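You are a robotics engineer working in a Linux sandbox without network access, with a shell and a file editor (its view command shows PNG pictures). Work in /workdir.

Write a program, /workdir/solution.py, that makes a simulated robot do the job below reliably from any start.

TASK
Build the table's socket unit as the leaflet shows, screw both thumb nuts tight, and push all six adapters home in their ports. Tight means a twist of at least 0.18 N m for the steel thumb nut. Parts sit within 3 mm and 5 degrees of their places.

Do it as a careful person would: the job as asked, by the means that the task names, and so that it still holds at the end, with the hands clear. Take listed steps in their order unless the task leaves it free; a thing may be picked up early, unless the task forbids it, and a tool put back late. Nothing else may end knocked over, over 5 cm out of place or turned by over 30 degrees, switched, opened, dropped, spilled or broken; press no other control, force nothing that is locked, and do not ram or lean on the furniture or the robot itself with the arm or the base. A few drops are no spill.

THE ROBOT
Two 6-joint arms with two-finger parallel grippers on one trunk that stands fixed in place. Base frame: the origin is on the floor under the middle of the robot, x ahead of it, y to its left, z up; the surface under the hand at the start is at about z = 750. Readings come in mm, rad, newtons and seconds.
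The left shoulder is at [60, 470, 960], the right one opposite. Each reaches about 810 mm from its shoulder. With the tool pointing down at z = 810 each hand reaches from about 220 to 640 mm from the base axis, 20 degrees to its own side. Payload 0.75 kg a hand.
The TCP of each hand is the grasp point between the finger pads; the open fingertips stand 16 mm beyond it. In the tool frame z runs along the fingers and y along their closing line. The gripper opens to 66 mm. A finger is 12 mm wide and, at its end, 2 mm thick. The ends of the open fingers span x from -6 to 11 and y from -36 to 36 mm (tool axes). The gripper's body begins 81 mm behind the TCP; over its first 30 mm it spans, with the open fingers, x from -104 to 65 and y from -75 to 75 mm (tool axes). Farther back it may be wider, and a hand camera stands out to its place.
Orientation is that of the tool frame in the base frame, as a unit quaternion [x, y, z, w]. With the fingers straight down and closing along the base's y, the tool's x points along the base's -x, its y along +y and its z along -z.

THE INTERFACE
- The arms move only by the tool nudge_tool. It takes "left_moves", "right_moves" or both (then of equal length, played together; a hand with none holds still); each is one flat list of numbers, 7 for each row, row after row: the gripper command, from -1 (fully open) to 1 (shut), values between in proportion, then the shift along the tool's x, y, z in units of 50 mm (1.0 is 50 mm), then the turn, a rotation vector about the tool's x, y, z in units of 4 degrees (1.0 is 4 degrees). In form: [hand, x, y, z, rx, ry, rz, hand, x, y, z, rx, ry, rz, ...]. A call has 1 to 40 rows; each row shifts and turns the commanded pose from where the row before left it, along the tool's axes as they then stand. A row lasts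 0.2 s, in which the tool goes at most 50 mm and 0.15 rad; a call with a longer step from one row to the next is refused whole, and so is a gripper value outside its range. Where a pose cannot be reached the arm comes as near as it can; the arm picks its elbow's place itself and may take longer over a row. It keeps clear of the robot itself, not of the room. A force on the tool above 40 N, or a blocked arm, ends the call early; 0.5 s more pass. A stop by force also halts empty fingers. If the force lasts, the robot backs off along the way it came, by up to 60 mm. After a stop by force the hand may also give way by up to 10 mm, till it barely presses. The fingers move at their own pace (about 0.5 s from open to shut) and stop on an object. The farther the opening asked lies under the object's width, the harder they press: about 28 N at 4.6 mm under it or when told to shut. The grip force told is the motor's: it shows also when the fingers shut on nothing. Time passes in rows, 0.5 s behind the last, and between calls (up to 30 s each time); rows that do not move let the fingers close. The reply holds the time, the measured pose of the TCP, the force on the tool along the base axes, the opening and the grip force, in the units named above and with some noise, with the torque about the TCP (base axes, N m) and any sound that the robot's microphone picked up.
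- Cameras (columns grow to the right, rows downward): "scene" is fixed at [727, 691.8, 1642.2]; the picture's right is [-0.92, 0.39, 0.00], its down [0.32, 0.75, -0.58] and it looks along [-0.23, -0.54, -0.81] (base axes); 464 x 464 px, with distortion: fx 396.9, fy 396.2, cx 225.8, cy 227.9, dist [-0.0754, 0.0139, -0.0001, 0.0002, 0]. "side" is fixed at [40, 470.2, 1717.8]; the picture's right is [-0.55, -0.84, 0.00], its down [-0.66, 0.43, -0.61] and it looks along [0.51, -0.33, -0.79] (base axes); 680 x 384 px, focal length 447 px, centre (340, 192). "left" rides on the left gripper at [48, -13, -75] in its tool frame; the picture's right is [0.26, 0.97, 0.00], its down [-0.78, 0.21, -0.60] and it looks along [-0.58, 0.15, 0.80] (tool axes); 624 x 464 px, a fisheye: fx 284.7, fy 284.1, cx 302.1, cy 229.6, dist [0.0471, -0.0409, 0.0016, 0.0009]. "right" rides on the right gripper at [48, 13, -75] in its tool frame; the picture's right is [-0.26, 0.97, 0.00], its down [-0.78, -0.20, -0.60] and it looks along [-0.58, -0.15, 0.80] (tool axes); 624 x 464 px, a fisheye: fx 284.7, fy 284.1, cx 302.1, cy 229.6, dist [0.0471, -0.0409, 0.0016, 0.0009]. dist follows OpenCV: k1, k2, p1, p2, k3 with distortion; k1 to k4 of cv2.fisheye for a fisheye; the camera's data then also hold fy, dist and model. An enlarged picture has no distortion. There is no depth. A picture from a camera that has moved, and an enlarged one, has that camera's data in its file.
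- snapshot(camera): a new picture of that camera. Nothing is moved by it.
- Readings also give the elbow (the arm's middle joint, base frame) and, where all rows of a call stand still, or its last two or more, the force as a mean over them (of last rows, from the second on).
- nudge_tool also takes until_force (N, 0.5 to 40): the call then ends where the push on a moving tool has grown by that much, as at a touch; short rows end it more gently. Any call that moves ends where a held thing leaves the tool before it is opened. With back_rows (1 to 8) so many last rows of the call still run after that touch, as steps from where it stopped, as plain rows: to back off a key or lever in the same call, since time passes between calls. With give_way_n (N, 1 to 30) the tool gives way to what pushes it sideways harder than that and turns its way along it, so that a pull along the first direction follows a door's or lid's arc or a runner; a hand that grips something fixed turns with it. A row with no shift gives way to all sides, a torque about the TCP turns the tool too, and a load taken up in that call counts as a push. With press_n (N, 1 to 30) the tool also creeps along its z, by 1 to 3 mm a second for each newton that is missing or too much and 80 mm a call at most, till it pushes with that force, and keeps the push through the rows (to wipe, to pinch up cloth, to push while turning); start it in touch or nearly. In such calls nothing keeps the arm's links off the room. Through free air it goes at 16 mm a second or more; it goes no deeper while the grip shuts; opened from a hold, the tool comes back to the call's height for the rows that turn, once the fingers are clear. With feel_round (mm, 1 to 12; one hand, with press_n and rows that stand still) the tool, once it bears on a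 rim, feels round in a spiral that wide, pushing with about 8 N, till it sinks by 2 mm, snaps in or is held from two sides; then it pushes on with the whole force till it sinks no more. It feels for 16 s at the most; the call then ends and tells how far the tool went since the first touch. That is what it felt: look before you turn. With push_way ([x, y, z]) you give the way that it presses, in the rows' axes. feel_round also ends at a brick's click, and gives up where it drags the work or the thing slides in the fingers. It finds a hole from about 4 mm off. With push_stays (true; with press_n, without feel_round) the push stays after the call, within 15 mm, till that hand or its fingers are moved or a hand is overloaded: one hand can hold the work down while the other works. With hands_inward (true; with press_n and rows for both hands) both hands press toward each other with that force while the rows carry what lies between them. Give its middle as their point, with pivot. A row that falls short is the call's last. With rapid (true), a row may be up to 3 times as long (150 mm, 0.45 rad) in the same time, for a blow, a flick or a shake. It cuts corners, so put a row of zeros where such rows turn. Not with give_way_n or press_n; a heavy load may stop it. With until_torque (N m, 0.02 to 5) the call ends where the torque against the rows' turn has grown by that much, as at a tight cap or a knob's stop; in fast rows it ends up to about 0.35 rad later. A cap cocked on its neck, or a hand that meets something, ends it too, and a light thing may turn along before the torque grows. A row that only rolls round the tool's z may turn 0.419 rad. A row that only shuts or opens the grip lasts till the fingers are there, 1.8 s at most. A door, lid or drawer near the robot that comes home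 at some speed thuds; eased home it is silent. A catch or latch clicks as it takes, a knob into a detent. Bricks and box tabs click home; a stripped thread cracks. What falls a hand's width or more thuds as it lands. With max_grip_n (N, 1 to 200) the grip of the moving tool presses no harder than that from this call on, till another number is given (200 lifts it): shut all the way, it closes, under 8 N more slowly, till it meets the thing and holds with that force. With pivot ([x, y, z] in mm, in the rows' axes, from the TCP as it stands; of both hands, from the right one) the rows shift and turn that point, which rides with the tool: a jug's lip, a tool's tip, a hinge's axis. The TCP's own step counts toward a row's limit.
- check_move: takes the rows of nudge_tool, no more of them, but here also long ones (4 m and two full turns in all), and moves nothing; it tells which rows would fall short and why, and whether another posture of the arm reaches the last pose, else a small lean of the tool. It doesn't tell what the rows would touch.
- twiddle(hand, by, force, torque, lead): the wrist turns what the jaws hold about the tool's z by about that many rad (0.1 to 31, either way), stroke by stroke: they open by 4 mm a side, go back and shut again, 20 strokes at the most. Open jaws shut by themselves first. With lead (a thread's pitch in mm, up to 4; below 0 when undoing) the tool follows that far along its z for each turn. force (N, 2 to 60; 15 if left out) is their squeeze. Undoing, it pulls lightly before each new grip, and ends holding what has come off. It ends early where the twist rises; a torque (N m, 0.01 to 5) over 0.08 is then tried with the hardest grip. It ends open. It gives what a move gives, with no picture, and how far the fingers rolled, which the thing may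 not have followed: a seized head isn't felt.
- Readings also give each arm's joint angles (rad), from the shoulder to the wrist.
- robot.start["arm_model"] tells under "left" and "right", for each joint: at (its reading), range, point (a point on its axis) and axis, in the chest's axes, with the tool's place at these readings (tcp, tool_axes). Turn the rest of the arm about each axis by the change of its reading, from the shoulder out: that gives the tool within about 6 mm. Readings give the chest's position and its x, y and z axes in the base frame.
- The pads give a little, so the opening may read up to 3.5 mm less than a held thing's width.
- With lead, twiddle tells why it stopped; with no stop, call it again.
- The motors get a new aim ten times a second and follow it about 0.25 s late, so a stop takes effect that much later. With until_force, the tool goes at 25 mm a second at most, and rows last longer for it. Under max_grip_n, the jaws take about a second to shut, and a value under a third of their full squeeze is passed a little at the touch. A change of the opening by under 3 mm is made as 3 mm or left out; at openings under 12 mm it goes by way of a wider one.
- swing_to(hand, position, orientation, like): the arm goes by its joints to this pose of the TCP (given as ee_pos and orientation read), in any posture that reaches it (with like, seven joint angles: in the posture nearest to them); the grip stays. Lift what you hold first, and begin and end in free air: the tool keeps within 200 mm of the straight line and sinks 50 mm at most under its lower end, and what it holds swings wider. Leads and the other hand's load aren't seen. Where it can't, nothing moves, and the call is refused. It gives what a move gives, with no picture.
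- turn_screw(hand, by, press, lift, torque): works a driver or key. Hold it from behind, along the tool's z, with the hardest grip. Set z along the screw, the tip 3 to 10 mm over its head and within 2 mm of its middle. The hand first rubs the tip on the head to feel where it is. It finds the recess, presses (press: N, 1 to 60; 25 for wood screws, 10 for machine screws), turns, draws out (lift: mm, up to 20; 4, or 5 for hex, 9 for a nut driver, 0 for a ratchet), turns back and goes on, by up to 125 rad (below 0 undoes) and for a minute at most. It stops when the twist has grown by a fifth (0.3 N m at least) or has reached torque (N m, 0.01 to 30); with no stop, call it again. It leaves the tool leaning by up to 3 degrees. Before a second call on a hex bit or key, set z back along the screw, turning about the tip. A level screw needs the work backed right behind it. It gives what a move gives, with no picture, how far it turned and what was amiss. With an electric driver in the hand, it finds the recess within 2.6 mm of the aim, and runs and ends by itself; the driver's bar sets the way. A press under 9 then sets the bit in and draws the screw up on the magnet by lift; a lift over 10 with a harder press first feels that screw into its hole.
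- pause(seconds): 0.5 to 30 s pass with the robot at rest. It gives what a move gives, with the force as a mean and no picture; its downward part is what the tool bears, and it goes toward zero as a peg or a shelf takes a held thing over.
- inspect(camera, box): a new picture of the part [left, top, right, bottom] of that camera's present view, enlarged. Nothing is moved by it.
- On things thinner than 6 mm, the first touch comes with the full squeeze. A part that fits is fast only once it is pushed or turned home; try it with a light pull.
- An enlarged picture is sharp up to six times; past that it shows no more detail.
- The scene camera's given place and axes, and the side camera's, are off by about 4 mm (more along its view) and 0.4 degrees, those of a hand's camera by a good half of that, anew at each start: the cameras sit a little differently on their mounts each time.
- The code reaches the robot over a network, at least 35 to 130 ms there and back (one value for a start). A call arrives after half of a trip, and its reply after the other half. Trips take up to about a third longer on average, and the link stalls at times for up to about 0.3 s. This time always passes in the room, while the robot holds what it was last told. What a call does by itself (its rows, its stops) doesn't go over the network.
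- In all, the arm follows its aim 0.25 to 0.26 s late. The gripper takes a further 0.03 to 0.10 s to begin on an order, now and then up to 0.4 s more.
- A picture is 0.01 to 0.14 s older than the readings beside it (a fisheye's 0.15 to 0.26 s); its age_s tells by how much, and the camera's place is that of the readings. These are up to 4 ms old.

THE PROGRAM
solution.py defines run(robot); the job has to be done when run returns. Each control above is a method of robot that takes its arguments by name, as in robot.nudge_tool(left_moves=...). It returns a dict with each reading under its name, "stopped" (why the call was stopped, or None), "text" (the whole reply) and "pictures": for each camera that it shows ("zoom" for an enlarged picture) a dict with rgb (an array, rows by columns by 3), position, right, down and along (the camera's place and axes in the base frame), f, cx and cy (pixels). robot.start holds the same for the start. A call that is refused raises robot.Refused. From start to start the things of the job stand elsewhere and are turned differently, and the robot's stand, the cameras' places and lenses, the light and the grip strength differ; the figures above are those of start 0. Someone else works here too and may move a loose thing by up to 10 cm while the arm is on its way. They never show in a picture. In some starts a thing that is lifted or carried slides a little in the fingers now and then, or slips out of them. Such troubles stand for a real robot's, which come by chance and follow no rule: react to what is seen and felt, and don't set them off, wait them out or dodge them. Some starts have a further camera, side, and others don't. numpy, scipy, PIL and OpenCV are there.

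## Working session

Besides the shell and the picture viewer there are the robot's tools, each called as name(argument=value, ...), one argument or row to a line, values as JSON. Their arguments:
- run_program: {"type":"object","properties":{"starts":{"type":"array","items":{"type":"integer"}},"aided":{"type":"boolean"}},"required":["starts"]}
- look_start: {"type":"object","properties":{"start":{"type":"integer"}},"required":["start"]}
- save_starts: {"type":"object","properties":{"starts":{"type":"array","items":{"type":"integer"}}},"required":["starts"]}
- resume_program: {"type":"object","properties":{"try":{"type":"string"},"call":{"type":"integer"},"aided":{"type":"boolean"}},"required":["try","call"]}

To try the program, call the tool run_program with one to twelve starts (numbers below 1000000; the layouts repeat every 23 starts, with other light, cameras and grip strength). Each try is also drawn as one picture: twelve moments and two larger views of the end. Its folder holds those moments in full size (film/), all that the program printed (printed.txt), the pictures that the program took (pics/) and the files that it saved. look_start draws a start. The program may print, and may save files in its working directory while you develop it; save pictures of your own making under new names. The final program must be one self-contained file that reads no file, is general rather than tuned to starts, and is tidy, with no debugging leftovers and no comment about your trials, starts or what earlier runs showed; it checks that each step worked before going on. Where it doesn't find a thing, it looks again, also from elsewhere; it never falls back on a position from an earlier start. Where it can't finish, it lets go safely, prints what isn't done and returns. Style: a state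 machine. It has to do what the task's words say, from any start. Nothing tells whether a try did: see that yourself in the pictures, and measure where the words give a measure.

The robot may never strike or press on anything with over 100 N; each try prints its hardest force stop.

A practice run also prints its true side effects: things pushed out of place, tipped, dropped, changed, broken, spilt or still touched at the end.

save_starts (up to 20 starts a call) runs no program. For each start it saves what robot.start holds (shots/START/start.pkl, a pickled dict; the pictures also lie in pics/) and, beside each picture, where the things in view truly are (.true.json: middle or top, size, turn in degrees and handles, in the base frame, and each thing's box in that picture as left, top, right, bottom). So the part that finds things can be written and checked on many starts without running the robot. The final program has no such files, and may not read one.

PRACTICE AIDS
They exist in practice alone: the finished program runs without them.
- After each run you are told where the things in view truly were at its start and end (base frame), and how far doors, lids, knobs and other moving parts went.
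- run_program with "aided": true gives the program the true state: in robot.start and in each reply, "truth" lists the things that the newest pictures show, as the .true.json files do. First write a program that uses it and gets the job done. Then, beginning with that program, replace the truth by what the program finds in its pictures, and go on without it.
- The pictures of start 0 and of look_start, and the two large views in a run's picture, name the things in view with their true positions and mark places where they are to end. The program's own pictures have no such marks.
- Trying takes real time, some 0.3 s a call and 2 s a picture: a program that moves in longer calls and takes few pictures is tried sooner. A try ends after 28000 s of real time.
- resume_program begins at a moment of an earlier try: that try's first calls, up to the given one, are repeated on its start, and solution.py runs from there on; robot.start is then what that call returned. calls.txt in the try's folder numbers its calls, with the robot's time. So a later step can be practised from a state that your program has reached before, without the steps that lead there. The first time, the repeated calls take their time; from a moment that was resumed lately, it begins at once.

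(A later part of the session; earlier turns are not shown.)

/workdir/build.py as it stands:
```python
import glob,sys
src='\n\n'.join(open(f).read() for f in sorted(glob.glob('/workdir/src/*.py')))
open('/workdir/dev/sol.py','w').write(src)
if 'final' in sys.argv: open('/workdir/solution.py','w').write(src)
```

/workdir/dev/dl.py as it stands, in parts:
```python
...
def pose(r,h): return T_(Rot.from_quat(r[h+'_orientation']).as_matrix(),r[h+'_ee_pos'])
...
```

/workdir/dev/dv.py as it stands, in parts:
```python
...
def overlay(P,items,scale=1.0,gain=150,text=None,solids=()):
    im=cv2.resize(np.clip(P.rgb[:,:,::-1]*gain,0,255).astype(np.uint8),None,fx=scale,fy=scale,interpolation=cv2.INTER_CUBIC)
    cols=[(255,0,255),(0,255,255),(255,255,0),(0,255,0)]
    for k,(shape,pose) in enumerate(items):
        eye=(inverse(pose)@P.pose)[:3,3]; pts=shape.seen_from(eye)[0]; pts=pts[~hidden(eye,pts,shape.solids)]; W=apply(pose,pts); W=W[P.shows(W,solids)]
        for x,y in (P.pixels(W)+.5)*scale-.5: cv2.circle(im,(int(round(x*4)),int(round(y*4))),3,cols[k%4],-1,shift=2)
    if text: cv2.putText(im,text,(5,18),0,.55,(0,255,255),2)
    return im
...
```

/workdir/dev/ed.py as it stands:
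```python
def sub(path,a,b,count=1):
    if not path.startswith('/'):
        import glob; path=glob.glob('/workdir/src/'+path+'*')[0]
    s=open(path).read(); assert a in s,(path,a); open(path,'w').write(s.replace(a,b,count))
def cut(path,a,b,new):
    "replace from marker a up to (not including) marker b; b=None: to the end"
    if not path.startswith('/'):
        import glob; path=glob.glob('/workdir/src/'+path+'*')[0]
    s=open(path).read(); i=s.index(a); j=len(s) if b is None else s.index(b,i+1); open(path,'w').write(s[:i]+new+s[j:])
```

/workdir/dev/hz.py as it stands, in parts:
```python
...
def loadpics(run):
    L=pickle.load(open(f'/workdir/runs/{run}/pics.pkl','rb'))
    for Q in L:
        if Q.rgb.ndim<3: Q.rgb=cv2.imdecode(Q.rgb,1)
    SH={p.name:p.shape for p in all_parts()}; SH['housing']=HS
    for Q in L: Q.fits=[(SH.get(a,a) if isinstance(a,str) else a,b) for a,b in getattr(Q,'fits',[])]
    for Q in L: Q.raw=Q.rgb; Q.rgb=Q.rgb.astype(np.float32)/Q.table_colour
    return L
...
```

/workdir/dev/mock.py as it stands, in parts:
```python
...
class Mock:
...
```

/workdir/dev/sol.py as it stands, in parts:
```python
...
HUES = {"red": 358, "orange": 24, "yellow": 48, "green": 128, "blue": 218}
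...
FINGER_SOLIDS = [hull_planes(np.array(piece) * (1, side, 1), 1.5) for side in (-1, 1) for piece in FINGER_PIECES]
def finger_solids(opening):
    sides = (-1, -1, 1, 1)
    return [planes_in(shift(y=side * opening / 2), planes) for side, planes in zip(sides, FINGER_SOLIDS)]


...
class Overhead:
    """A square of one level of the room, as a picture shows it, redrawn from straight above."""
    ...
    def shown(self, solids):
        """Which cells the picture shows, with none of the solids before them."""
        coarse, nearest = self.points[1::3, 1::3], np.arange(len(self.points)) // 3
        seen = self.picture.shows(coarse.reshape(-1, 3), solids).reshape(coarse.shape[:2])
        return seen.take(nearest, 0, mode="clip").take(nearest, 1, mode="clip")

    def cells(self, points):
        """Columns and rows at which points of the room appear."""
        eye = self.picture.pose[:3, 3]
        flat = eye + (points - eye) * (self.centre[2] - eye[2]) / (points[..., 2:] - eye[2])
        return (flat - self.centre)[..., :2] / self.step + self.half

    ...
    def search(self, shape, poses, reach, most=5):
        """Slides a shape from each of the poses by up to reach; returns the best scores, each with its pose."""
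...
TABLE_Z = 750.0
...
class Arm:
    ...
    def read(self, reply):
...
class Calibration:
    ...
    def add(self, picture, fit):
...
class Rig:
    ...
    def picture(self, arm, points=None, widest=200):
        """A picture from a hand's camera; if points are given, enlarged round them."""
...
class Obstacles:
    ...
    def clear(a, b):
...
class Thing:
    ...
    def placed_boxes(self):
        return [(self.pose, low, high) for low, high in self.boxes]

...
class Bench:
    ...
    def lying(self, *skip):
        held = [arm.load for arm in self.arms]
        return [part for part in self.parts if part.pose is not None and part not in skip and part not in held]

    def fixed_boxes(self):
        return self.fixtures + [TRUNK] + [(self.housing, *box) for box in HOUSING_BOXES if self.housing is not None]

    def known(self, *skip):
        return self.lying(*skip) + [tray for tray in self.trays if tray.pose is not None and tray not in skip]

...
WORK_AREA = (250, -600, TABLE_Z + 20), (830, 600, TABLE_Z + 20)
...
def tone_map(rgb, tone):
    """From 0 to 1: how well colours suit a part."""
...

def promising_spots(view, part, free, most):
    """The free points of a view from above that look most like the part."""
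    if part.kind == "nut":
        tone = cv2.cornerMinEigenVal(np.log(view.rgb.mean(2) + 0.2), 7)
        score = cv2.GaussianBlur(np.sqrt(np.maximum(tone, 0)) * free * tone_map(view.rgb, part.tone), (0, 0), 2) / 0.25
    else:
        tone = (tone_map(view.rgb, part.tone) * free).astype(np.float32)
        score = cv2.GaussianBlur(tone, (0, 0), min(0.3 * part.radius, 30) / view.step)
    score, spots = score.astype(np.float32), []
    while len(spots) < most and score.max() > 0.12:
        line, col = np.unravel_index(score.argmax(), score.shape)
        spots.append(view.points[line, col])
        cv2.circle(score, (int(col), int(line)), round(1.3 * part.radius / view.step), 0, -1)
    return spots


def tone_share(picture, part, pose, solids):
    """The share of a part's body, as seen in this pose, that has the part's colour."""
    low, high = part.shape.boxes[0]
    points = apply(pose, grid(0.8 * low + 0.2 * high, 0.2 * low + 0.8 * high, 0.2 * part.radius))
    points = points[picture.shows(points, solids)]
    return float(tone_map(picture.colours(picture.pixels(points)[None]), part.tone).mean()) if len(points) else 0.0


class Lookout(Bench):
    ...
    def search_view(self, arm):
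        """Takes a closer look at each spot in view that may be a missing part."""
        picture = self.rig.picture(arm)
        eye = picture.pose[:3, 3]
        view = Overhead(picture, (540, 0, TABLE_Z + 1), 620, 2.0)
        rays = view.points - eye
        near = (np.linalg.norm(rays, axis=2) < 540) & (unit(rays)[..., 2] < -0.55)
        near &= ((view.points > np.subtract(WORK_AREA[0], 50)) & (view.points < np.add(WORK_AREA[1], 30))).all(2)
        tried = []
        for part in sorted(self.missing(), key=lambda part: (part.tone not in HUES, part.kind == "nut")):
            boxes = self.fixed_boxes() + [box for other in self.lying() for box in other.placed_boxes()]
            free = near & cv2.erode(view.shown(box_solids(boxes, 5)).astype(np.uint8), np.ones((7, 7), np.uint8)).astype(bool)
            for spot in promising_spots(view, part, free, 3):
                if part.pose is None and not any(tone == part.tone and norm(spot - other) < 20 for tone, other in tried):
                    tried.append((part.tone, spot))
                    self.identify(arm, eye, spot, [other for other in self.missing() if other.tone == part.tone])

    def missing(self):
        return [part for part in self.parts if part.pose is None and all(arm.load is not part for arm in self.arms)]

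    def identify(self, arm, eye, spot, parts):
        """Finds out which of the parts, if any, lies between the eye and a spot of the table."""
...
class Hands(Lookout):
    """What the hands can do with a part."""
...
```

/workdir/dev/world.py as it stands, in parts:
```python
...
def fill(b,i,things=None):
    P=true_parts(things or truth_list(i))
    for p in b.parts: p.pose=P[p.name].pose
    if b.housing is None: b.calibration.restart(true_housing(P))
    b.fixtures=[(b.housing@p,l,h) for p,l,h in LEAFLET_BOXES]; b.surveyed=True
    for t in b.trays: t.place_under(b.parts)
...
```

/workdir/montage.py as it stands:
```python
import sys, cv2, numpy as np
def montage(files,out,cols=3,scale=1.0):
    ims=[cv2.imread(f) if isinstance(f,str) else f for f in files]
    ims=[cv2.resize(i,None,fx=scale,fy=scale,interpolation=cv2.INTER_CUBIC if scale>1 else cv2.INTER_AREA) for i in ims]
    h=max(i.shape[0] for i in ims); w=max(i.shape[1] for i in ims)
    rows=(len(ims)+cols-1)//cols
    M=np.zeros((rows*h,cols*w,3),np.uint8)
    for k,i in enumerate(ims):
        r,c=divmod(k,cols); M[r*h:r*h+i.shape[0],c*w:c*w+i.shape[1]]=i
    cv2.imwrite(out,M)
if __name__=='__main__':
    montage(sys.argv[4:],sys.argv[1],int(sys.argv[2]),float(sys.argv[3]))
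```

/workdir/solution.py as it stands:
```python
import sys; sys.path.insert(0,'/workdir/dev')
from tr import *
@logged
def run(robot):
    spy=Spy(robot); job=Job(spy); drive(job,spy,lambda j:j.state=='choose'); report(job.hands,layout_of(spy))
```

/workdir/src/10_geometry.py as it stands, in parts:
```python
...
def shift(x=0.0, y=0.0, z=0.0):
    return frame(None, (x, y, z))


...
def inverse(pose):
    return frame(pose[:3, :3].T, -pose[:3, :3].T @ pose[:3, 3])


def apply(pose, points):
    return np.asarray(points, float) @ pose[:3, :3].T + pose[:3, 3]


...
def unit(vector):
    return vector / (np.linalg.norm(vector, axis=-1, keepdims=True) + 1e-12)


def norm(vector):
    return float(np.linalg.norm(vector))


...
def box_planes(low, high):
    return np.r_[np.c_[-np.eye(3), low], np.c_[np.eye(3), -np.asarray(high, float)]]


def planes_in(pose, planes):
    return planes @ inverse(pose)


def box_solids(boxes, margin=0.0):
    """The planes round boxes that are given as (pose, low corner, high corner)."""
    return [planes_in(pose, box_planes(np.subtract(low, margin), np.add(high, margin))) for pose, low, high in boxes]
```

View /workdir/v/m.png

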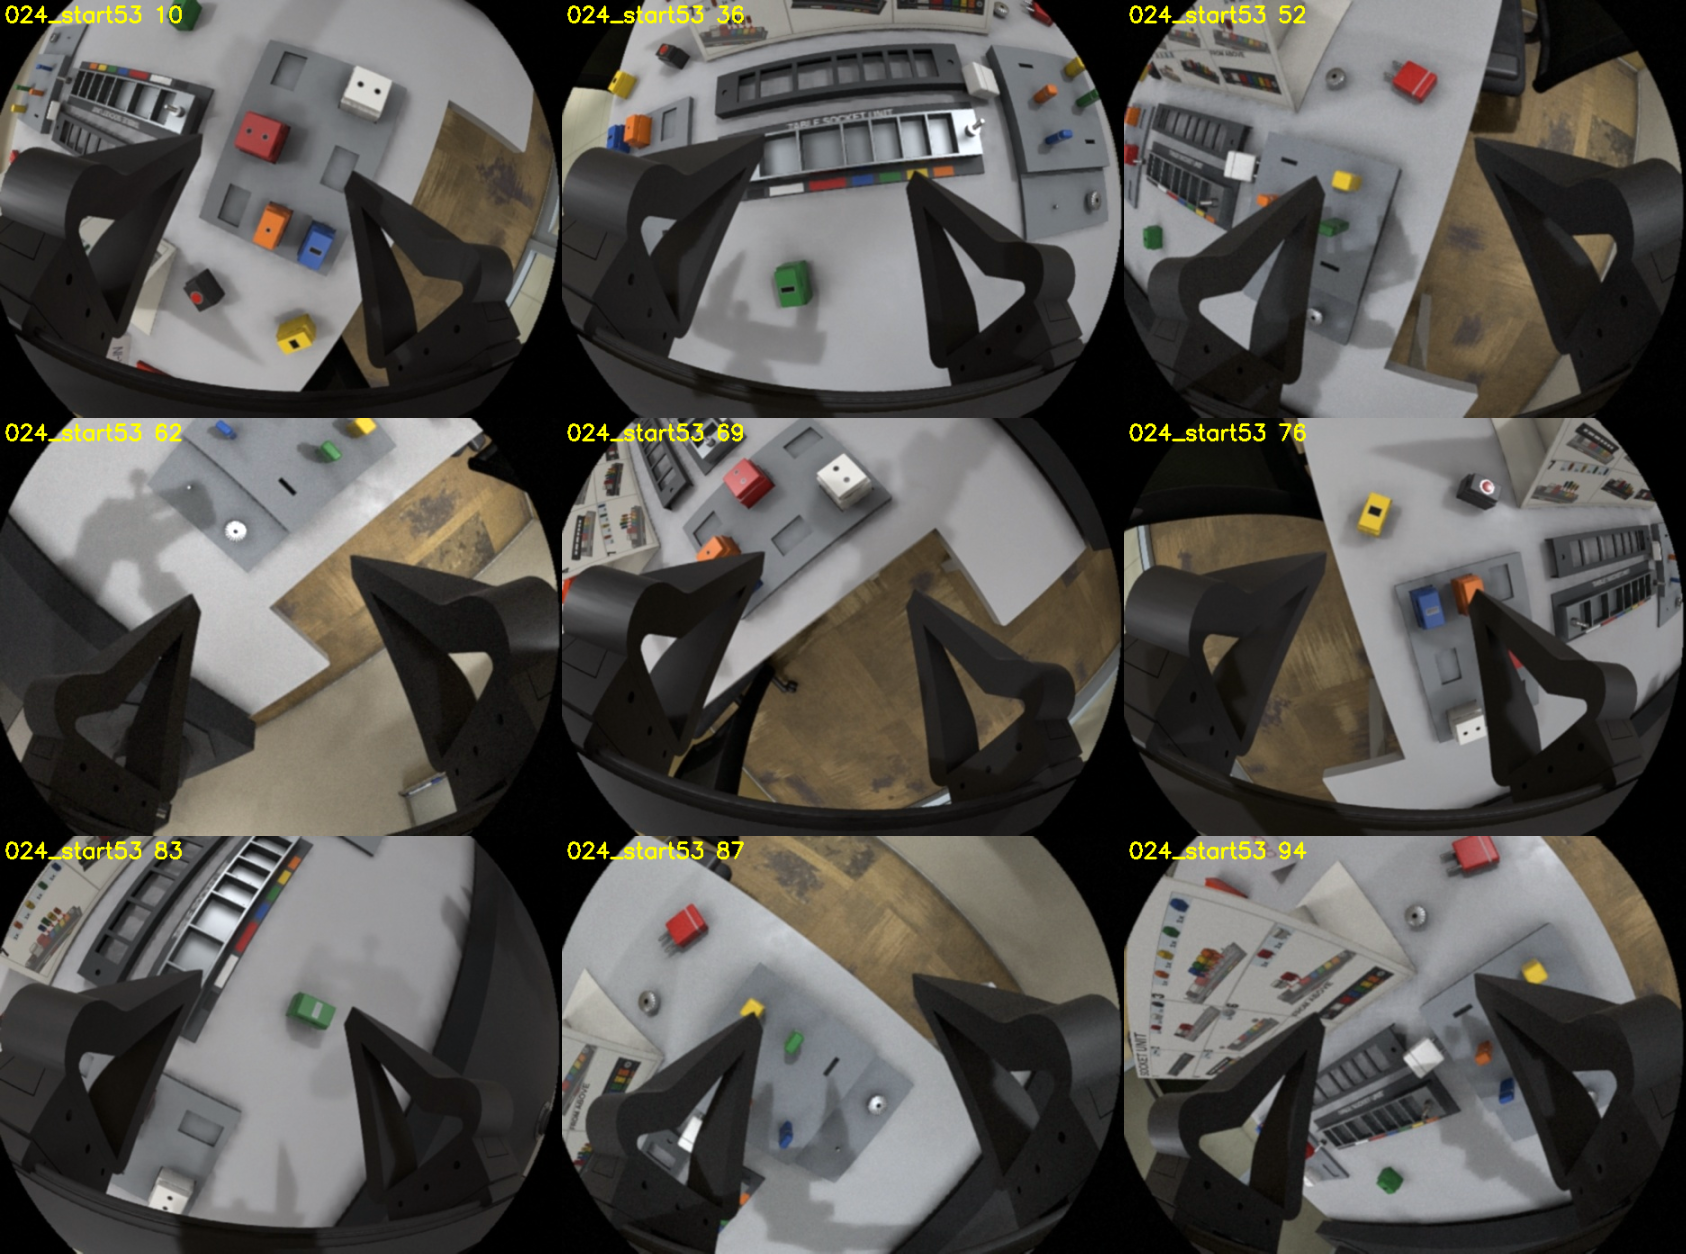

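```bash
cd /workdir/dev && python3 - <<'E'
from ed import *
cut('75','def promising_spots','def tone_share','''def local_mean(values, weights, sigma):
    blurred = [cv2.GaussianBlur(image.astype(np.float32), (0, 0), sigma) for image in (values * weights, weights)]
    return blurred[0] / (blurred[1] + 0.05)


def promising_spots(view, part, free, most):
    """The free points of a view from above that look most like the part, with table round them."""
    size, value = min(0.25 * part.radius, 16) / view.step, view.rgb.mean(2)
    plain = tone_map(view.rgb, "steel")
    table = local_mean(plain * (value > 0.45), free, 25 / view.step)
    if part.kind == "nut":
        score = local_mean(9 * np.sqrt(np.abs(cv2.cornerMinEigenVal(np.minimum(value, 1.5), 7))), free, size)
        score *= local_mean(plain, free, 2 * size) ** 3
    else:
        tone = tone_map(view.rgb, part.tone)
        score = local_mean(tone, free, size) - local_mean(tone, free, 3 * size)
    score, spots = (score * free * np.clip((table - 0.15) / 0.25, 0, 1)).astype(np.float32), []
    while len(spots) < most and score.max() > 0.12:
        line, col = np.unravel_index(score.argmax(), score.shape)
        spots.append(view.points[line, col]); promising_spots.scores.append(score.max())
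        cv2.circle(score, (int(col), int(line)), round(1.3 * part.radius / view.step), 0, -1)
    return spots


promising_spots.scores = []


''')
cut('75','''        eye = picture.pose[:3, 3]
        view = Overhead(picture, (540''','    def missing','''        view, tried = Overhead(picture, (540, 0, TABLE_Z + 1), 620, 2.0), []
        for part in sorted(self.missing(), key=lambda part: (part.tone not in HUES, part.kind == "nut")):
            for spot in promising_spots(view, part, self.unexplained(view), 2):
                if part.pose is None and not any(tone == part.tone and norm(spot - other) < 20 for tone, other in tried):
                    tried.append((part.tone, spot))
                    self.identify(arm, picture.pose[:3, 3], spot, [other for other in self.missing() if other.tone == part.tone])

    def unexplained(self, view):
        """The cells of a view from above that are seen well, and show nothing known."""
        rays = view.points - view.picture.pose[:3, 3]
        near = (np.linalg.norm(rays, axis=2) < 560) & (unit(rays)[..., 2] < -0.5)
        near &= ((view.points > np.subtract(WORK_AREA[0], 50)) & (view.points < np.add(WORK_AREA[1], 40))).all(2)
        boxes = self.fixed_boxes() + [box for part in self.lying() for box in part.placed_boxes()]
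        return near & (cv2.erode(view.shown(box_solids(boxes, 2)).astype(np.uint8), np.ones((5, 5), np.uint8)) > 0)

''')
sub('20','''    return [planes_in(shift(y=side * opening / 2), planes) for side, planes in zip(sides, FINGER_SOLIDS)]''',
'''    fingers = [planes_in(shift(y=side * opening / 2), planes) for side, planes in zip(sides, FINGER_SOLIDS)]
    return fingers + [box_planes((-28, -75, -105), (28, 75, -79))]''')
E
cd ..; python3 build.py; cd dev
cat > u5.py <<'E'
from tr import *
from mock import Mock
out={}; 
for run in sys.argv[1:]:
    lay=int(run.split('start')[1])%23; b=Hands(Mock(lay)); fill(b,lay); L=loadpics(run); truth={p:p.pose for p in b.parts}
    for i,P in enumerate(L):
        if P.lens!='fisheye' or not P.tag.startswith('survey'): continue
        P.blockers=[planes_in(inverse(P.arm.mount),s) for s in finger_solids(66)]
        view=Overhead(P,(540,0,751),620,2.0); eye=P.pose[:3,3]
        for p in b.parts:
            same=[q for q in b.parts if q.tone==p.tone]
            for q in b.parts: q.pose=None if q.tone==p.tone or (q.tone not in HUES and p.kind!='nut') else truth[q]
            cs=[apply(truth[q],q.middle) for q in same]; cs=[eye+(c-eye)*(751-eye[2])/(c[2]-eye[2]) for c in cs]
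            free=b.unexplained(view); c=cs[same.index(p)]; col,line=np.round(view.cells(c)).astype(int)
            vis=0<=line<len(free) and 0<=col<len(free) and free[max(line-6,0):line+6,max(col-6,0):col+6].all()
            promising_spots.scores.clear(); sp=promising_spots(view,p,free,5); sc=list(promising_spots.scores)
            o=out.setdefault(p.name,dict(t=[],f=[],d=[],miss=0,n=0)); o['n']+=1; hit=False
            for s,x in zip(sp,sc):
                d=[norm(s-c_) for c_ in cs]
                if d[same.index(p)]<max(30,p.radius): 
                    if not hit and vis: o['t'].append(x); o['d'].append(d[same.index(p)])
                    hit=True
                elif min(d)>45: o['f'].append(x)
            if vis and not hit: o['miss']+=1
for k,o in out.items():
    pc=lambda v,q:np.percentile(v,q).round(2) if v else []
    print(k,'true',len(o['t']),pc(o['t'],[0,10,50]),'miss',o['miss'],'dist',pc(o['d'],[50,90,100]),'| false per view %.1f'%(len(o['f'])/o['n']),pc(o['f'],[50,90,100]))
E
(python3 u5.py 024_start53 024_start48 024_start55 > /tmp/a.txt & python3 u5.py 024_start56 024_start60 024_start66 > /tmp/b.txt; wait); cat /tmp/a.txt; echo; cat /tmp/b.txt
```

```text
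black module true 8 [0.43 0.44 0.5 ] miss 0 dist [17.67 24.65 30.51] | false per view 4.6 [0.4  0.55 0.64]
white module true 11 [0.44 0.45 0.53] miss 0 dist [ 8.2  21.   28.58] | false per view 3.4 [0.3  0.45 0.51]
red module true 9 [0.44 0.45 0.49] miss 0 dist [16.38 23.93 30.83] | false per view 0.5 [0.29 0.4  0.48]
blue module true 9 [0.42 0.43 0.5 ] miss 0 dist [14.78 22.16 23.85] | false per view 0.1 [0.29 0.3  0.31]
green module true 7 [0.45 0.47 0.52] miss 1 dist [18.84 24.58 29.01] | false per view 0.0 []
yellow module true 7 [0.36 0.44 0.5 ] miss 0 dist [ 6.87 23.06 24.73] | false per view 2.9 [0.22 0.33 0.45]
orange module true 9 [0.34 0.38 0.52] miss 0 dist [15.81 26.39 28.8 ] | false per view 2.4 [0.2  0.31 0.46]
grey hood true 11 [0.16 0.17 0.31] miss 0 dist [140.15 142.95 143.7 ] | false per view 2.7 [0.35 0.51 0.6 ]
right nut true 7 [0.74 0.95 1.72] miss 0 dist [ 6.59 12.86 13.73] | false per view 4.4 [0.69 0.93 1.22]
left nut true 8 [0.72 0.93 1.23] miss 0 dist [ 7.37 10.39 10.41] | false per view 4.4 [0.69 0.93 1.22]
white plug true 5 [0.38 0.43 0.52] miss 2 dist [16.39 24.61 29.77] | false per view 3.4 [0.29 0.45 0.53]
red plug true 10 [0.51 0.54 0.6 ] miss 0 dist [ 6.31  9.07 11.27] | false per view 0.4 [0.29 0.37 0.46]
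blue plug true 7 [0.42 0.44 0.46] miss 0 dist [10.65 19.86 25.26] | false per view 0.1 [0.32 0.35 0.35]
green plug true 8 [0.37 0.39 0.45] miss 0 dist [11.57 20.02 23.7 ] | false per view 0.0 []
yellow plug true 7 [0.5  0.53 0.58] miss 0 dist [10.66 15.01 15.99] | false per view 2.9 [0.22 0.34 0.45]
orange plug true 7 [0.46 0.49 0.52] miss 0 dist [10.63 15.95 20.68] | false per view 2.5 [0.2  0.36 0.47]

black module true 11 [0.42 0.48 0.51] miss 0 dist [17.67 28.28 31.37] | false per view 4.5 [0.41 0.52 0.63]
white module true 8 [0.39 0.4  0.49] miss 0 dist [12.17 24.01 29.48] | false per view 3.3 [0.26 0.44 0.56]
red module true 10 [0.2  0.37 0.48] miss 0 dist [13.28 29.16 30.5 ] | false per view 0.4 [0.26 0.36 0.37]
blue module true 10 [0.42 0.45 0.48] miss 0 dist [ 8.84 18.58 31.54] | false per view 0.0 [0.13 0.13 0.13]
green module true 9 [0.49 0.5  0.53] miss 0 dist [10.61 19.78 23.07] | false per view 0.0 [0.47 0.47 0.47]
yellow module true 9 [0.39 0.4  0.48] miss 0 dist [19.39 26.08 26.22] | false per view 2.4 [0.22 0.3  0.55]
orange module true 10 [0.47 0.47 0.5 ] miss 0 dist [15.09 19.05 24.37] | false per view 2.1 [0.2  0.32 0.43]
grey hood true 10 [0.26 0.28 0.32] miss 0 dist [144.99 152.6  155.93] | false per view 3.1 [0.31 0.49 0.61]
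right nut true 9 [1.1  1.17 1.42] miss 0 dist [ 3.61 15.9  18.99] | false per view 4.2 [0.68 0.87 1.09]
left nut true 9 [0.87 1.   1.73] miss 0 dist [ 4.7  16.66 17.92] | false per view 4.2 [0.68 0.87 1.09]
white plug true 10 [0.45 0.47 0.57] miss 1 dist [15.12 19.68 20.2 ] | false per view 3.2 [0.24 0.44 0.55]
red plug true 6 [0.58 0.59 0.62] miss 0 dist [ 3.01 13.67 15.55] | false per view 0.4 [0.24 0.33 0.34]
blue plug true 11 [0.39 0.39 0.46] miss 0 dist [14.15 22.49 23.94] | false per view 0.0 []
green plug true 10 [0.3  0.35 0.42] miss 0 dist [ 8.09 24.47 25.41] | false per view 0.0 [0.47 0.47 0.47]
yellow plug true 10 [0.42 0.54 0.58] miss 0 dist [ 5.13 17.46 24.35] | false per view 2.5 [0.22 0.3  0.55]
orange plug true 9 [0.39 0.42 0.48] miss 0 dist [15.36 20.45 21.06] | false per view 2.3 [0.2  0.33 0.43]
```

```bash
cd /workdir/dev && python3 - <<'E'
from ed import *
cut('75','''    if part.kind == "nut":
        score = local_mean(9''','promising_spots.scores = []','''    if part.kind == "nut":
        tone = 3.5 * np.sqrt(np.abs(cv2.cornerMinEigenVal(np.minimum(value, 1.5), 7))) * local_mean(plain, free, 2 * size) ** 3
        score = local_mean(tone, free, size)
    else:
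        tone = tone_map(view.rgb, part.tone)
        score = local_mean(tone, free, size) - local_mean(tone, free, 0.75 * part.radius / view.step)
    score *= free * np.clip((table - 0.15) / 0.25, 0, 1)
    points, weights, score, spots = view.points[free], tone[free] ** 2, score[free], []
    while len(spots) < most and score.max(initial=0) > 0.28:
        peak = spot = points[score.argmax()]; promising_spots.scores.append(score.max())
        for _ in range(5):
            close = np.linalg.norm(points - spot, axis=1) < 1.1 * part.radius
            spot = np.average(points[close], axis=0, weights=weights[close] + 1e-6)
        spots.append(spot)
        score[close | (np.linalg.norm(points - peak, axis=1) < 20)] = 0
    return spots


''')
E
cd ..; python3 build.py; cd dev; (python3 u5.py 024_start53 024_start48 024_start55 > /tmp/a.txt & python3 u5.py 024_start56 024_start60 024_start66 > /tmp/b.txt; wait); paste /tmp/a.txt /tmp/b.txt | sed 's/false per view/F/g; s/  */ /g'
cat > u6.py <<'E'
"fits at true places during the survey"
import re,sys,glob
for f in sorted(glob.glob(f'/workdir/runs/{sys.argv[1]}*/log.txt')):
    L=open(f).read().split('\n'); best={}; out=[]
    for l in L:
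        m=re.search(r'#(\d+) (\w+ \w+) sup ([\d.]+) n (\d+)',l)
        if m: best[m[2]]=max(best.get(m[2],(0,)),(float(m[3]),int(m[4]),int(m[1])))
        m=re.search(r"identify (\w+) (\[.*?\]) -> \[(.*)\]",l)
        if m:
            b=max(best.items(),key=lambda e:e[1],default=None); best={}
            if m[3] or b[1][0]>0.6: out.append(f"{'+' if m[3] else '-'}{b[0].replace(' module','M').replace(' plug','P').replace(' nut','N')} {b[1][0]:.2f}/{b[1][1]}#{b[1][2]}")
    print(f.split('/')[-2],*out,sep='; ')
E
python3 u6.py 024
```

```text
black module true 8 [0.43 0.44 0.5 ] miss 0 dist [ 8.31 11.94 13.14] | F 3.9 [0.41 0.55 0.64]	black module true 11 [0.42 0.48 0.51] miss 0 dist [11.81 14.31 20.79] | F 4.3 [0.41 0.52 0.63]
white module true 11 [0.44 0.45 0.53] miss 0 dist [ 9.65 25.17 27.26] | F 1.9 [0.38 0.47 0.51]	white module true 8 [0.39 0.4 0.49] miss 0 dist [12.53 20.79 25.82] | F 1.4 [0.39 0.48 0.56]
red module true 9 [0.44 0.45 0.49] miss 0 dist [10.6 13.31 14.09] | F 0.2 [0.35 0.45 0.48]	red module true 10 [0.39 0.41 0.48] miss 0 dist [ 8.29 20.43 24.68] | F 0.2 [0.33 0.37 0.37]
blue module true 9 [0.42 0.43 0.5 ] miss 0 dist [10.64 11.65 11.82] | F 0.1 [0.29 0.3 0.31]	blue module true 10 [0.42 0.45 0.48] miss 0 dist [ 6.38 15.66 16.15] | F 0.0 []
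green module true 7 [0.45 0.47 0.52] miss 1 dist [ 7.76 12.28 13.53] | F 0.0 []	green module true 9 [0.49 0.5 0.53] miss 0 dist [ 7.95 16.2 17.35] | F 0.0 []
yellow module true 7 [0.36 0.44 0.5 ] miss 0 dist [ 8.98 11.34 12.57] | F 0.6 [0.33 0.39 0.45]	yellow module true 9 [0.39 0.4 0.48] miss 0 dist [ 4.91 13.73 14.58] | F 0.6 [0.29 0.34 0.55]
orange module true 9 [0.34 0.39 0.52] miss 0 dist [12.68 26.91 34.28] | F 0.4 [0.33 0.44 0.46]	orange module true 10 [0.47 0.47 0.5 ] miss 0 dist [ 8.86 17.07 17.09] | F 0.4 [0.32 0.35 0.43]
grey hood true 11 [0.37 0.44 0.56] miss 0 dist [ 60.33 96.8 156.35] | F 2.2 [0.49 0.61 0.69]	grey hood true 10 [0.3 0.41 0.5 ] miss 0 dist [ 57.49 112.29 136.92] | F 2.2 [0.48 0.65 0.72]
right nut true 7 [0.29 0.37 0.67] miss 0 dist [ 4.64 11.48 12.35] | F 1.8 [0.32 0.4 0.48]	right nut true 9 [0.43 0.45 0.55] miss 0 dist [ 3.48 17.14 18.99] | F 1.4 [0.32 0.4 0.42]
left nut true 7 [0.4 0.4 0.49] miss 1 dist [ 6.9 10.46 10.91] | F 1.8 [0.32 0.4 0.48]	left nut true 9 [0.34 0.39 0.67] miss 0 dist [ 4.32 15.77 16.74] | F 1.4 [0.32 0.4 0.42]
white plug true 5 [0.38 0.43 0.52] miss 2 dist [16.28 19.76 21.65] | F 1.8 [0.39 0.47 0.53]	white plug true 10 [0.45 0.47 0.57] miss 1 dist [15.59 18.96 21.13] | F 1.4 [0.39 0.49 0.55]
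red plug true 10 [0.51 0.54 0.6 ] miss 0 dist [5.75 9.36 9.55] | F 0.1 [0.35 0.44 0.46]	red plug true 6 [0.58 0.59 0.62] miss 0 dist [ 2.76 14. 15.52] | F 0.1 [0.32 0.34 0.34]
blue plug true 7 [0.42 0.44 0.46] miss 0 dist [ 4.64 12.67 13.06] | F 0.1 [0.34 0.35 0.35]	blue plug true 11 [0.39 0.39 0.46] miss 0 dist [ 5.4 18.44 21.46] | F 0.0 []
green plug true 8 [0.37 0.39 0.45] miss 0 dist [ 9.61 15.71 16.69] | F 0.0 []	green plug true 10 [0.3 0.35 0.42] miss 0 dist [ 5.59 18.82 20.98] | F 0.0 []
yellow plug true 7 [0.5 0.53 0.58] miss 0 dist [ 6.66 14.17 14.42] | F 0.7 [0.33 0.39 0.45]	yellow plug true 10 [0.42 0.54 0.58] miss 0 dist [ 4.91 16.05 21.39] | F 0.6 [0.3 0.34 0.55]
orange plug true 7 [0.46 0.49 0.52] miss 0 dist [ 9.77 12.46 12.72] | F 0.6 [0.32 0.42 0.47]	orange plug true 9 [0.43 0.45 0.49] miss 0 dist [14.83 19.39 21.43] | F 0.4 [0.33 0.38 0.43]
024_start48; +redP 0.90/218#11; +blueP 0.94/75#12; -greenP 0.93/37#13; +orangeP 0.94/55#17; +blackM 0.79/137#21; +whiteP 0.90/237#22; -whiteM 0.74/170#23; -grey hood 0.65/553#25; +rightN 0.75/94#27; +leftN 0.77/66#29; +redM 0.79/104#31; +greenM 0.85/141#32; +yellowP 0.94/126#33; +orangeM 0.76/130#35; -greenP 0.69/62#36; +greenP 0.76/122#37; -grey hood 0.75/539#41; +grey hood 0.75/529#42; +blueM 0.86/132#44; +yellowM 0.79/171#45; +whiteM 0.98/183#46
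024_start53; +redM 0.93/172#11; +blueM 0.89/146#12; +greenM 0.98/147#13; +yellowM 0.90/142#14; +orangeM 0.92/131#15; -blackM 0.65/43#23; -blackM 0.73/144#24; -blackM 0.63/148#25; +whiteM 0.97/199#26; +blueP 0.89/96#37; +greenP 0.81/124#38; +yellowP 0.90/127#39; +orangeP 0.92/97#40; -blackM 0.62/144#42; -blackM 0.65/145#43; +grey hood 0.98/701#44; -whiteP 0.76/128#47; +rightN 0.91/97#49; +redP 0.94/228#53; -blackM 0.71/109#54; -blackM 0.69/130#56; -whiteP 0.68/160#58; -whiteP 0.79/177#59; +leftN 0.67/52#61; -blackM 0.64/138#63; -blackM 0.63/144#70; -whiteP 0.66/96#74; -blackM 0.61/138#78; -whiteP 0.83/100#80; -whiteP 0.66/49#82; -blackM 0.69/137#88; -blackM 0.63/149#90; -blackM 0.65/67#95; -blackM 0.63/133#96; -blackM 0.68/71#97; -whiteP 0.62/86#98; -blackM 0.61/139#102; -blackM 0.77/88#103; -whiteP 0.68/120#107; +blackM 0.98/160#116; -whiteP 0.70/99#121; -whiteP 0.70/178#122; -whiteP 0.65/89#123
024_start55; +redM 0.83/197#11; +blueM 0.78/115#12; +greenM 0.90/133#13; +yellowM 0.89/145#14; +orangeM 0.91/133#15; +whiteM 0.95/196#26; +grey hood 0.82/491#29; -blackM 0.64/137#45; +redP 0.92/235#53; -blueP 0.97/29#54; -greenP 0.95/30#55; +yellowP 0.91/74#57; +orangeP 0.88/82#58; -blackM 0.62/122#59; -blackM 0.63/148#60; -blackM 0.65/91#61; -whiteP 0.61/228#63; -whiteP 0.74/125#64; +rightN 0.77/93#65; +leftN 0.82/84#66; +greenP 0.92/108#68; +blackM 0.96/159#69; -whiteP 0.70/96#72; -whiteP 0.82/201#75; +blueP 0.96/97#78; -whiteP 0.71/91#79; -whiteP 0.73/131#81; -whiteP 0.74/46#84; -whiteP 0.70/45#85; -whiteP 0.73/162#88; +whiteP 0.96/235#98
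024_start56; -blueP 0.99/34#12; -greenP 0.75/47#13; +orangeP 0.91/57#17; -blackM 0.73/143#21; -blackM 0.70/55#22; +whiteP 0.91/229#23; -grey hood 0.79/105#26; +grey hood 0.79/664#27; +rightN 0.71/89#28; +leftN 0.94/95#29; +redP 0.89/206#31; +blueP 0.92/81#32; -greenP 0.99/41#33; +redM 0.97/178#47; +blueM 0.80/153#48; +greenM 0.95/122#49; +yellowM 0.88/155#50; +orangeM 0.82/140#51; -blackM 0.69/130#56; +whiteM 0.98/218#58; -blackM 0.74/145#70; +blackM 0.92/164#71; +greenP 0.90/116#81; +yellowP 0.89/111#82
024_start60; +redM 0.98/167#11; -blueP 0.97/31#12; -greenP 0.83/36#13; +orangeP 0.89/66#17; +redP 0.89/194#20; -blackM 0.74/138#21; -blackM 0.64/147#23; +whiteP 0.91/228#24; -whiteM 0.66/109#25; -grey hood 0.71/487#29; +rightN 0.76/88#30; +leftN 0.79/97#31; +blueP 0.94/99#33; +greenP 0.76/115#34; -blackM 0.64/151#41; -grey hood 0.65/555#48; -grey hood 0.68/317#49; +blackM 0.76/136#51; +grey hood 0.98/449#53; +blueM 0.88/113#55; +greenM 0.94/160#56; +yellowM 0.86/85#58; +orangeM 0.76/166#59; +whiteM 0.95/188#62; +yellowP 0.89/120#79
024_start66; +redM 0.90/62#11; +blueM 0.78/114#12; +greenM 0.79/156#13; +yellowM 0.83/148#14; +orangeM 0.91/118#15; +whiteM 0.97/200#26; -blackM 0.74/134#37; +blackM 0.90/161#38; -grey hood 0.71/699#39; -grey hood 0.74/692#40; +whiteP 0.93/223#44; +rightN 0.83/98#46; +redP 0.93/228#50; -blueP 0.98/29#51; -greenP 0.93/45#52; +orangeP 0.86/56#56; +leftN 0.77/85#60; +greenP 0.89/82#62; +grey hood 0.79/487#67; -blueP 0.94/26#81; +blueP 0.93/88#86; +yellowP 0.86/114#104
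```

```bash
cd /workdir/dev && cat > sq.py <<'E'
"sq.py cols scale RUN:idx,idx ... montage across runs"
from hz import *
from dv import overlay
from montage import montage
ims=[]
for a in sys.argv[3:]:
    run,idx=a.split(':'); L=loadpics(run)
    for i in map(int,idx.split(',')):
        im=overlay(L[i],getattr(L[i],'fits',[])); cv2.putText(im,f'{run[-7:]} {i} {L[i].tag}',(5,24),0,0.8,(0,255,255),2); ims.append(im)
montage(ims,'/workdir/v/m.png',int(sys.argv[1]),float(sys.argv[2]))
E
python3 sq.py 5 0.55 024_start48:21,23,37,41,42 024_start53:47,59,80,103,61 024_start55:75,88,64 024_start60:51,34
```

```text
(no output)
```

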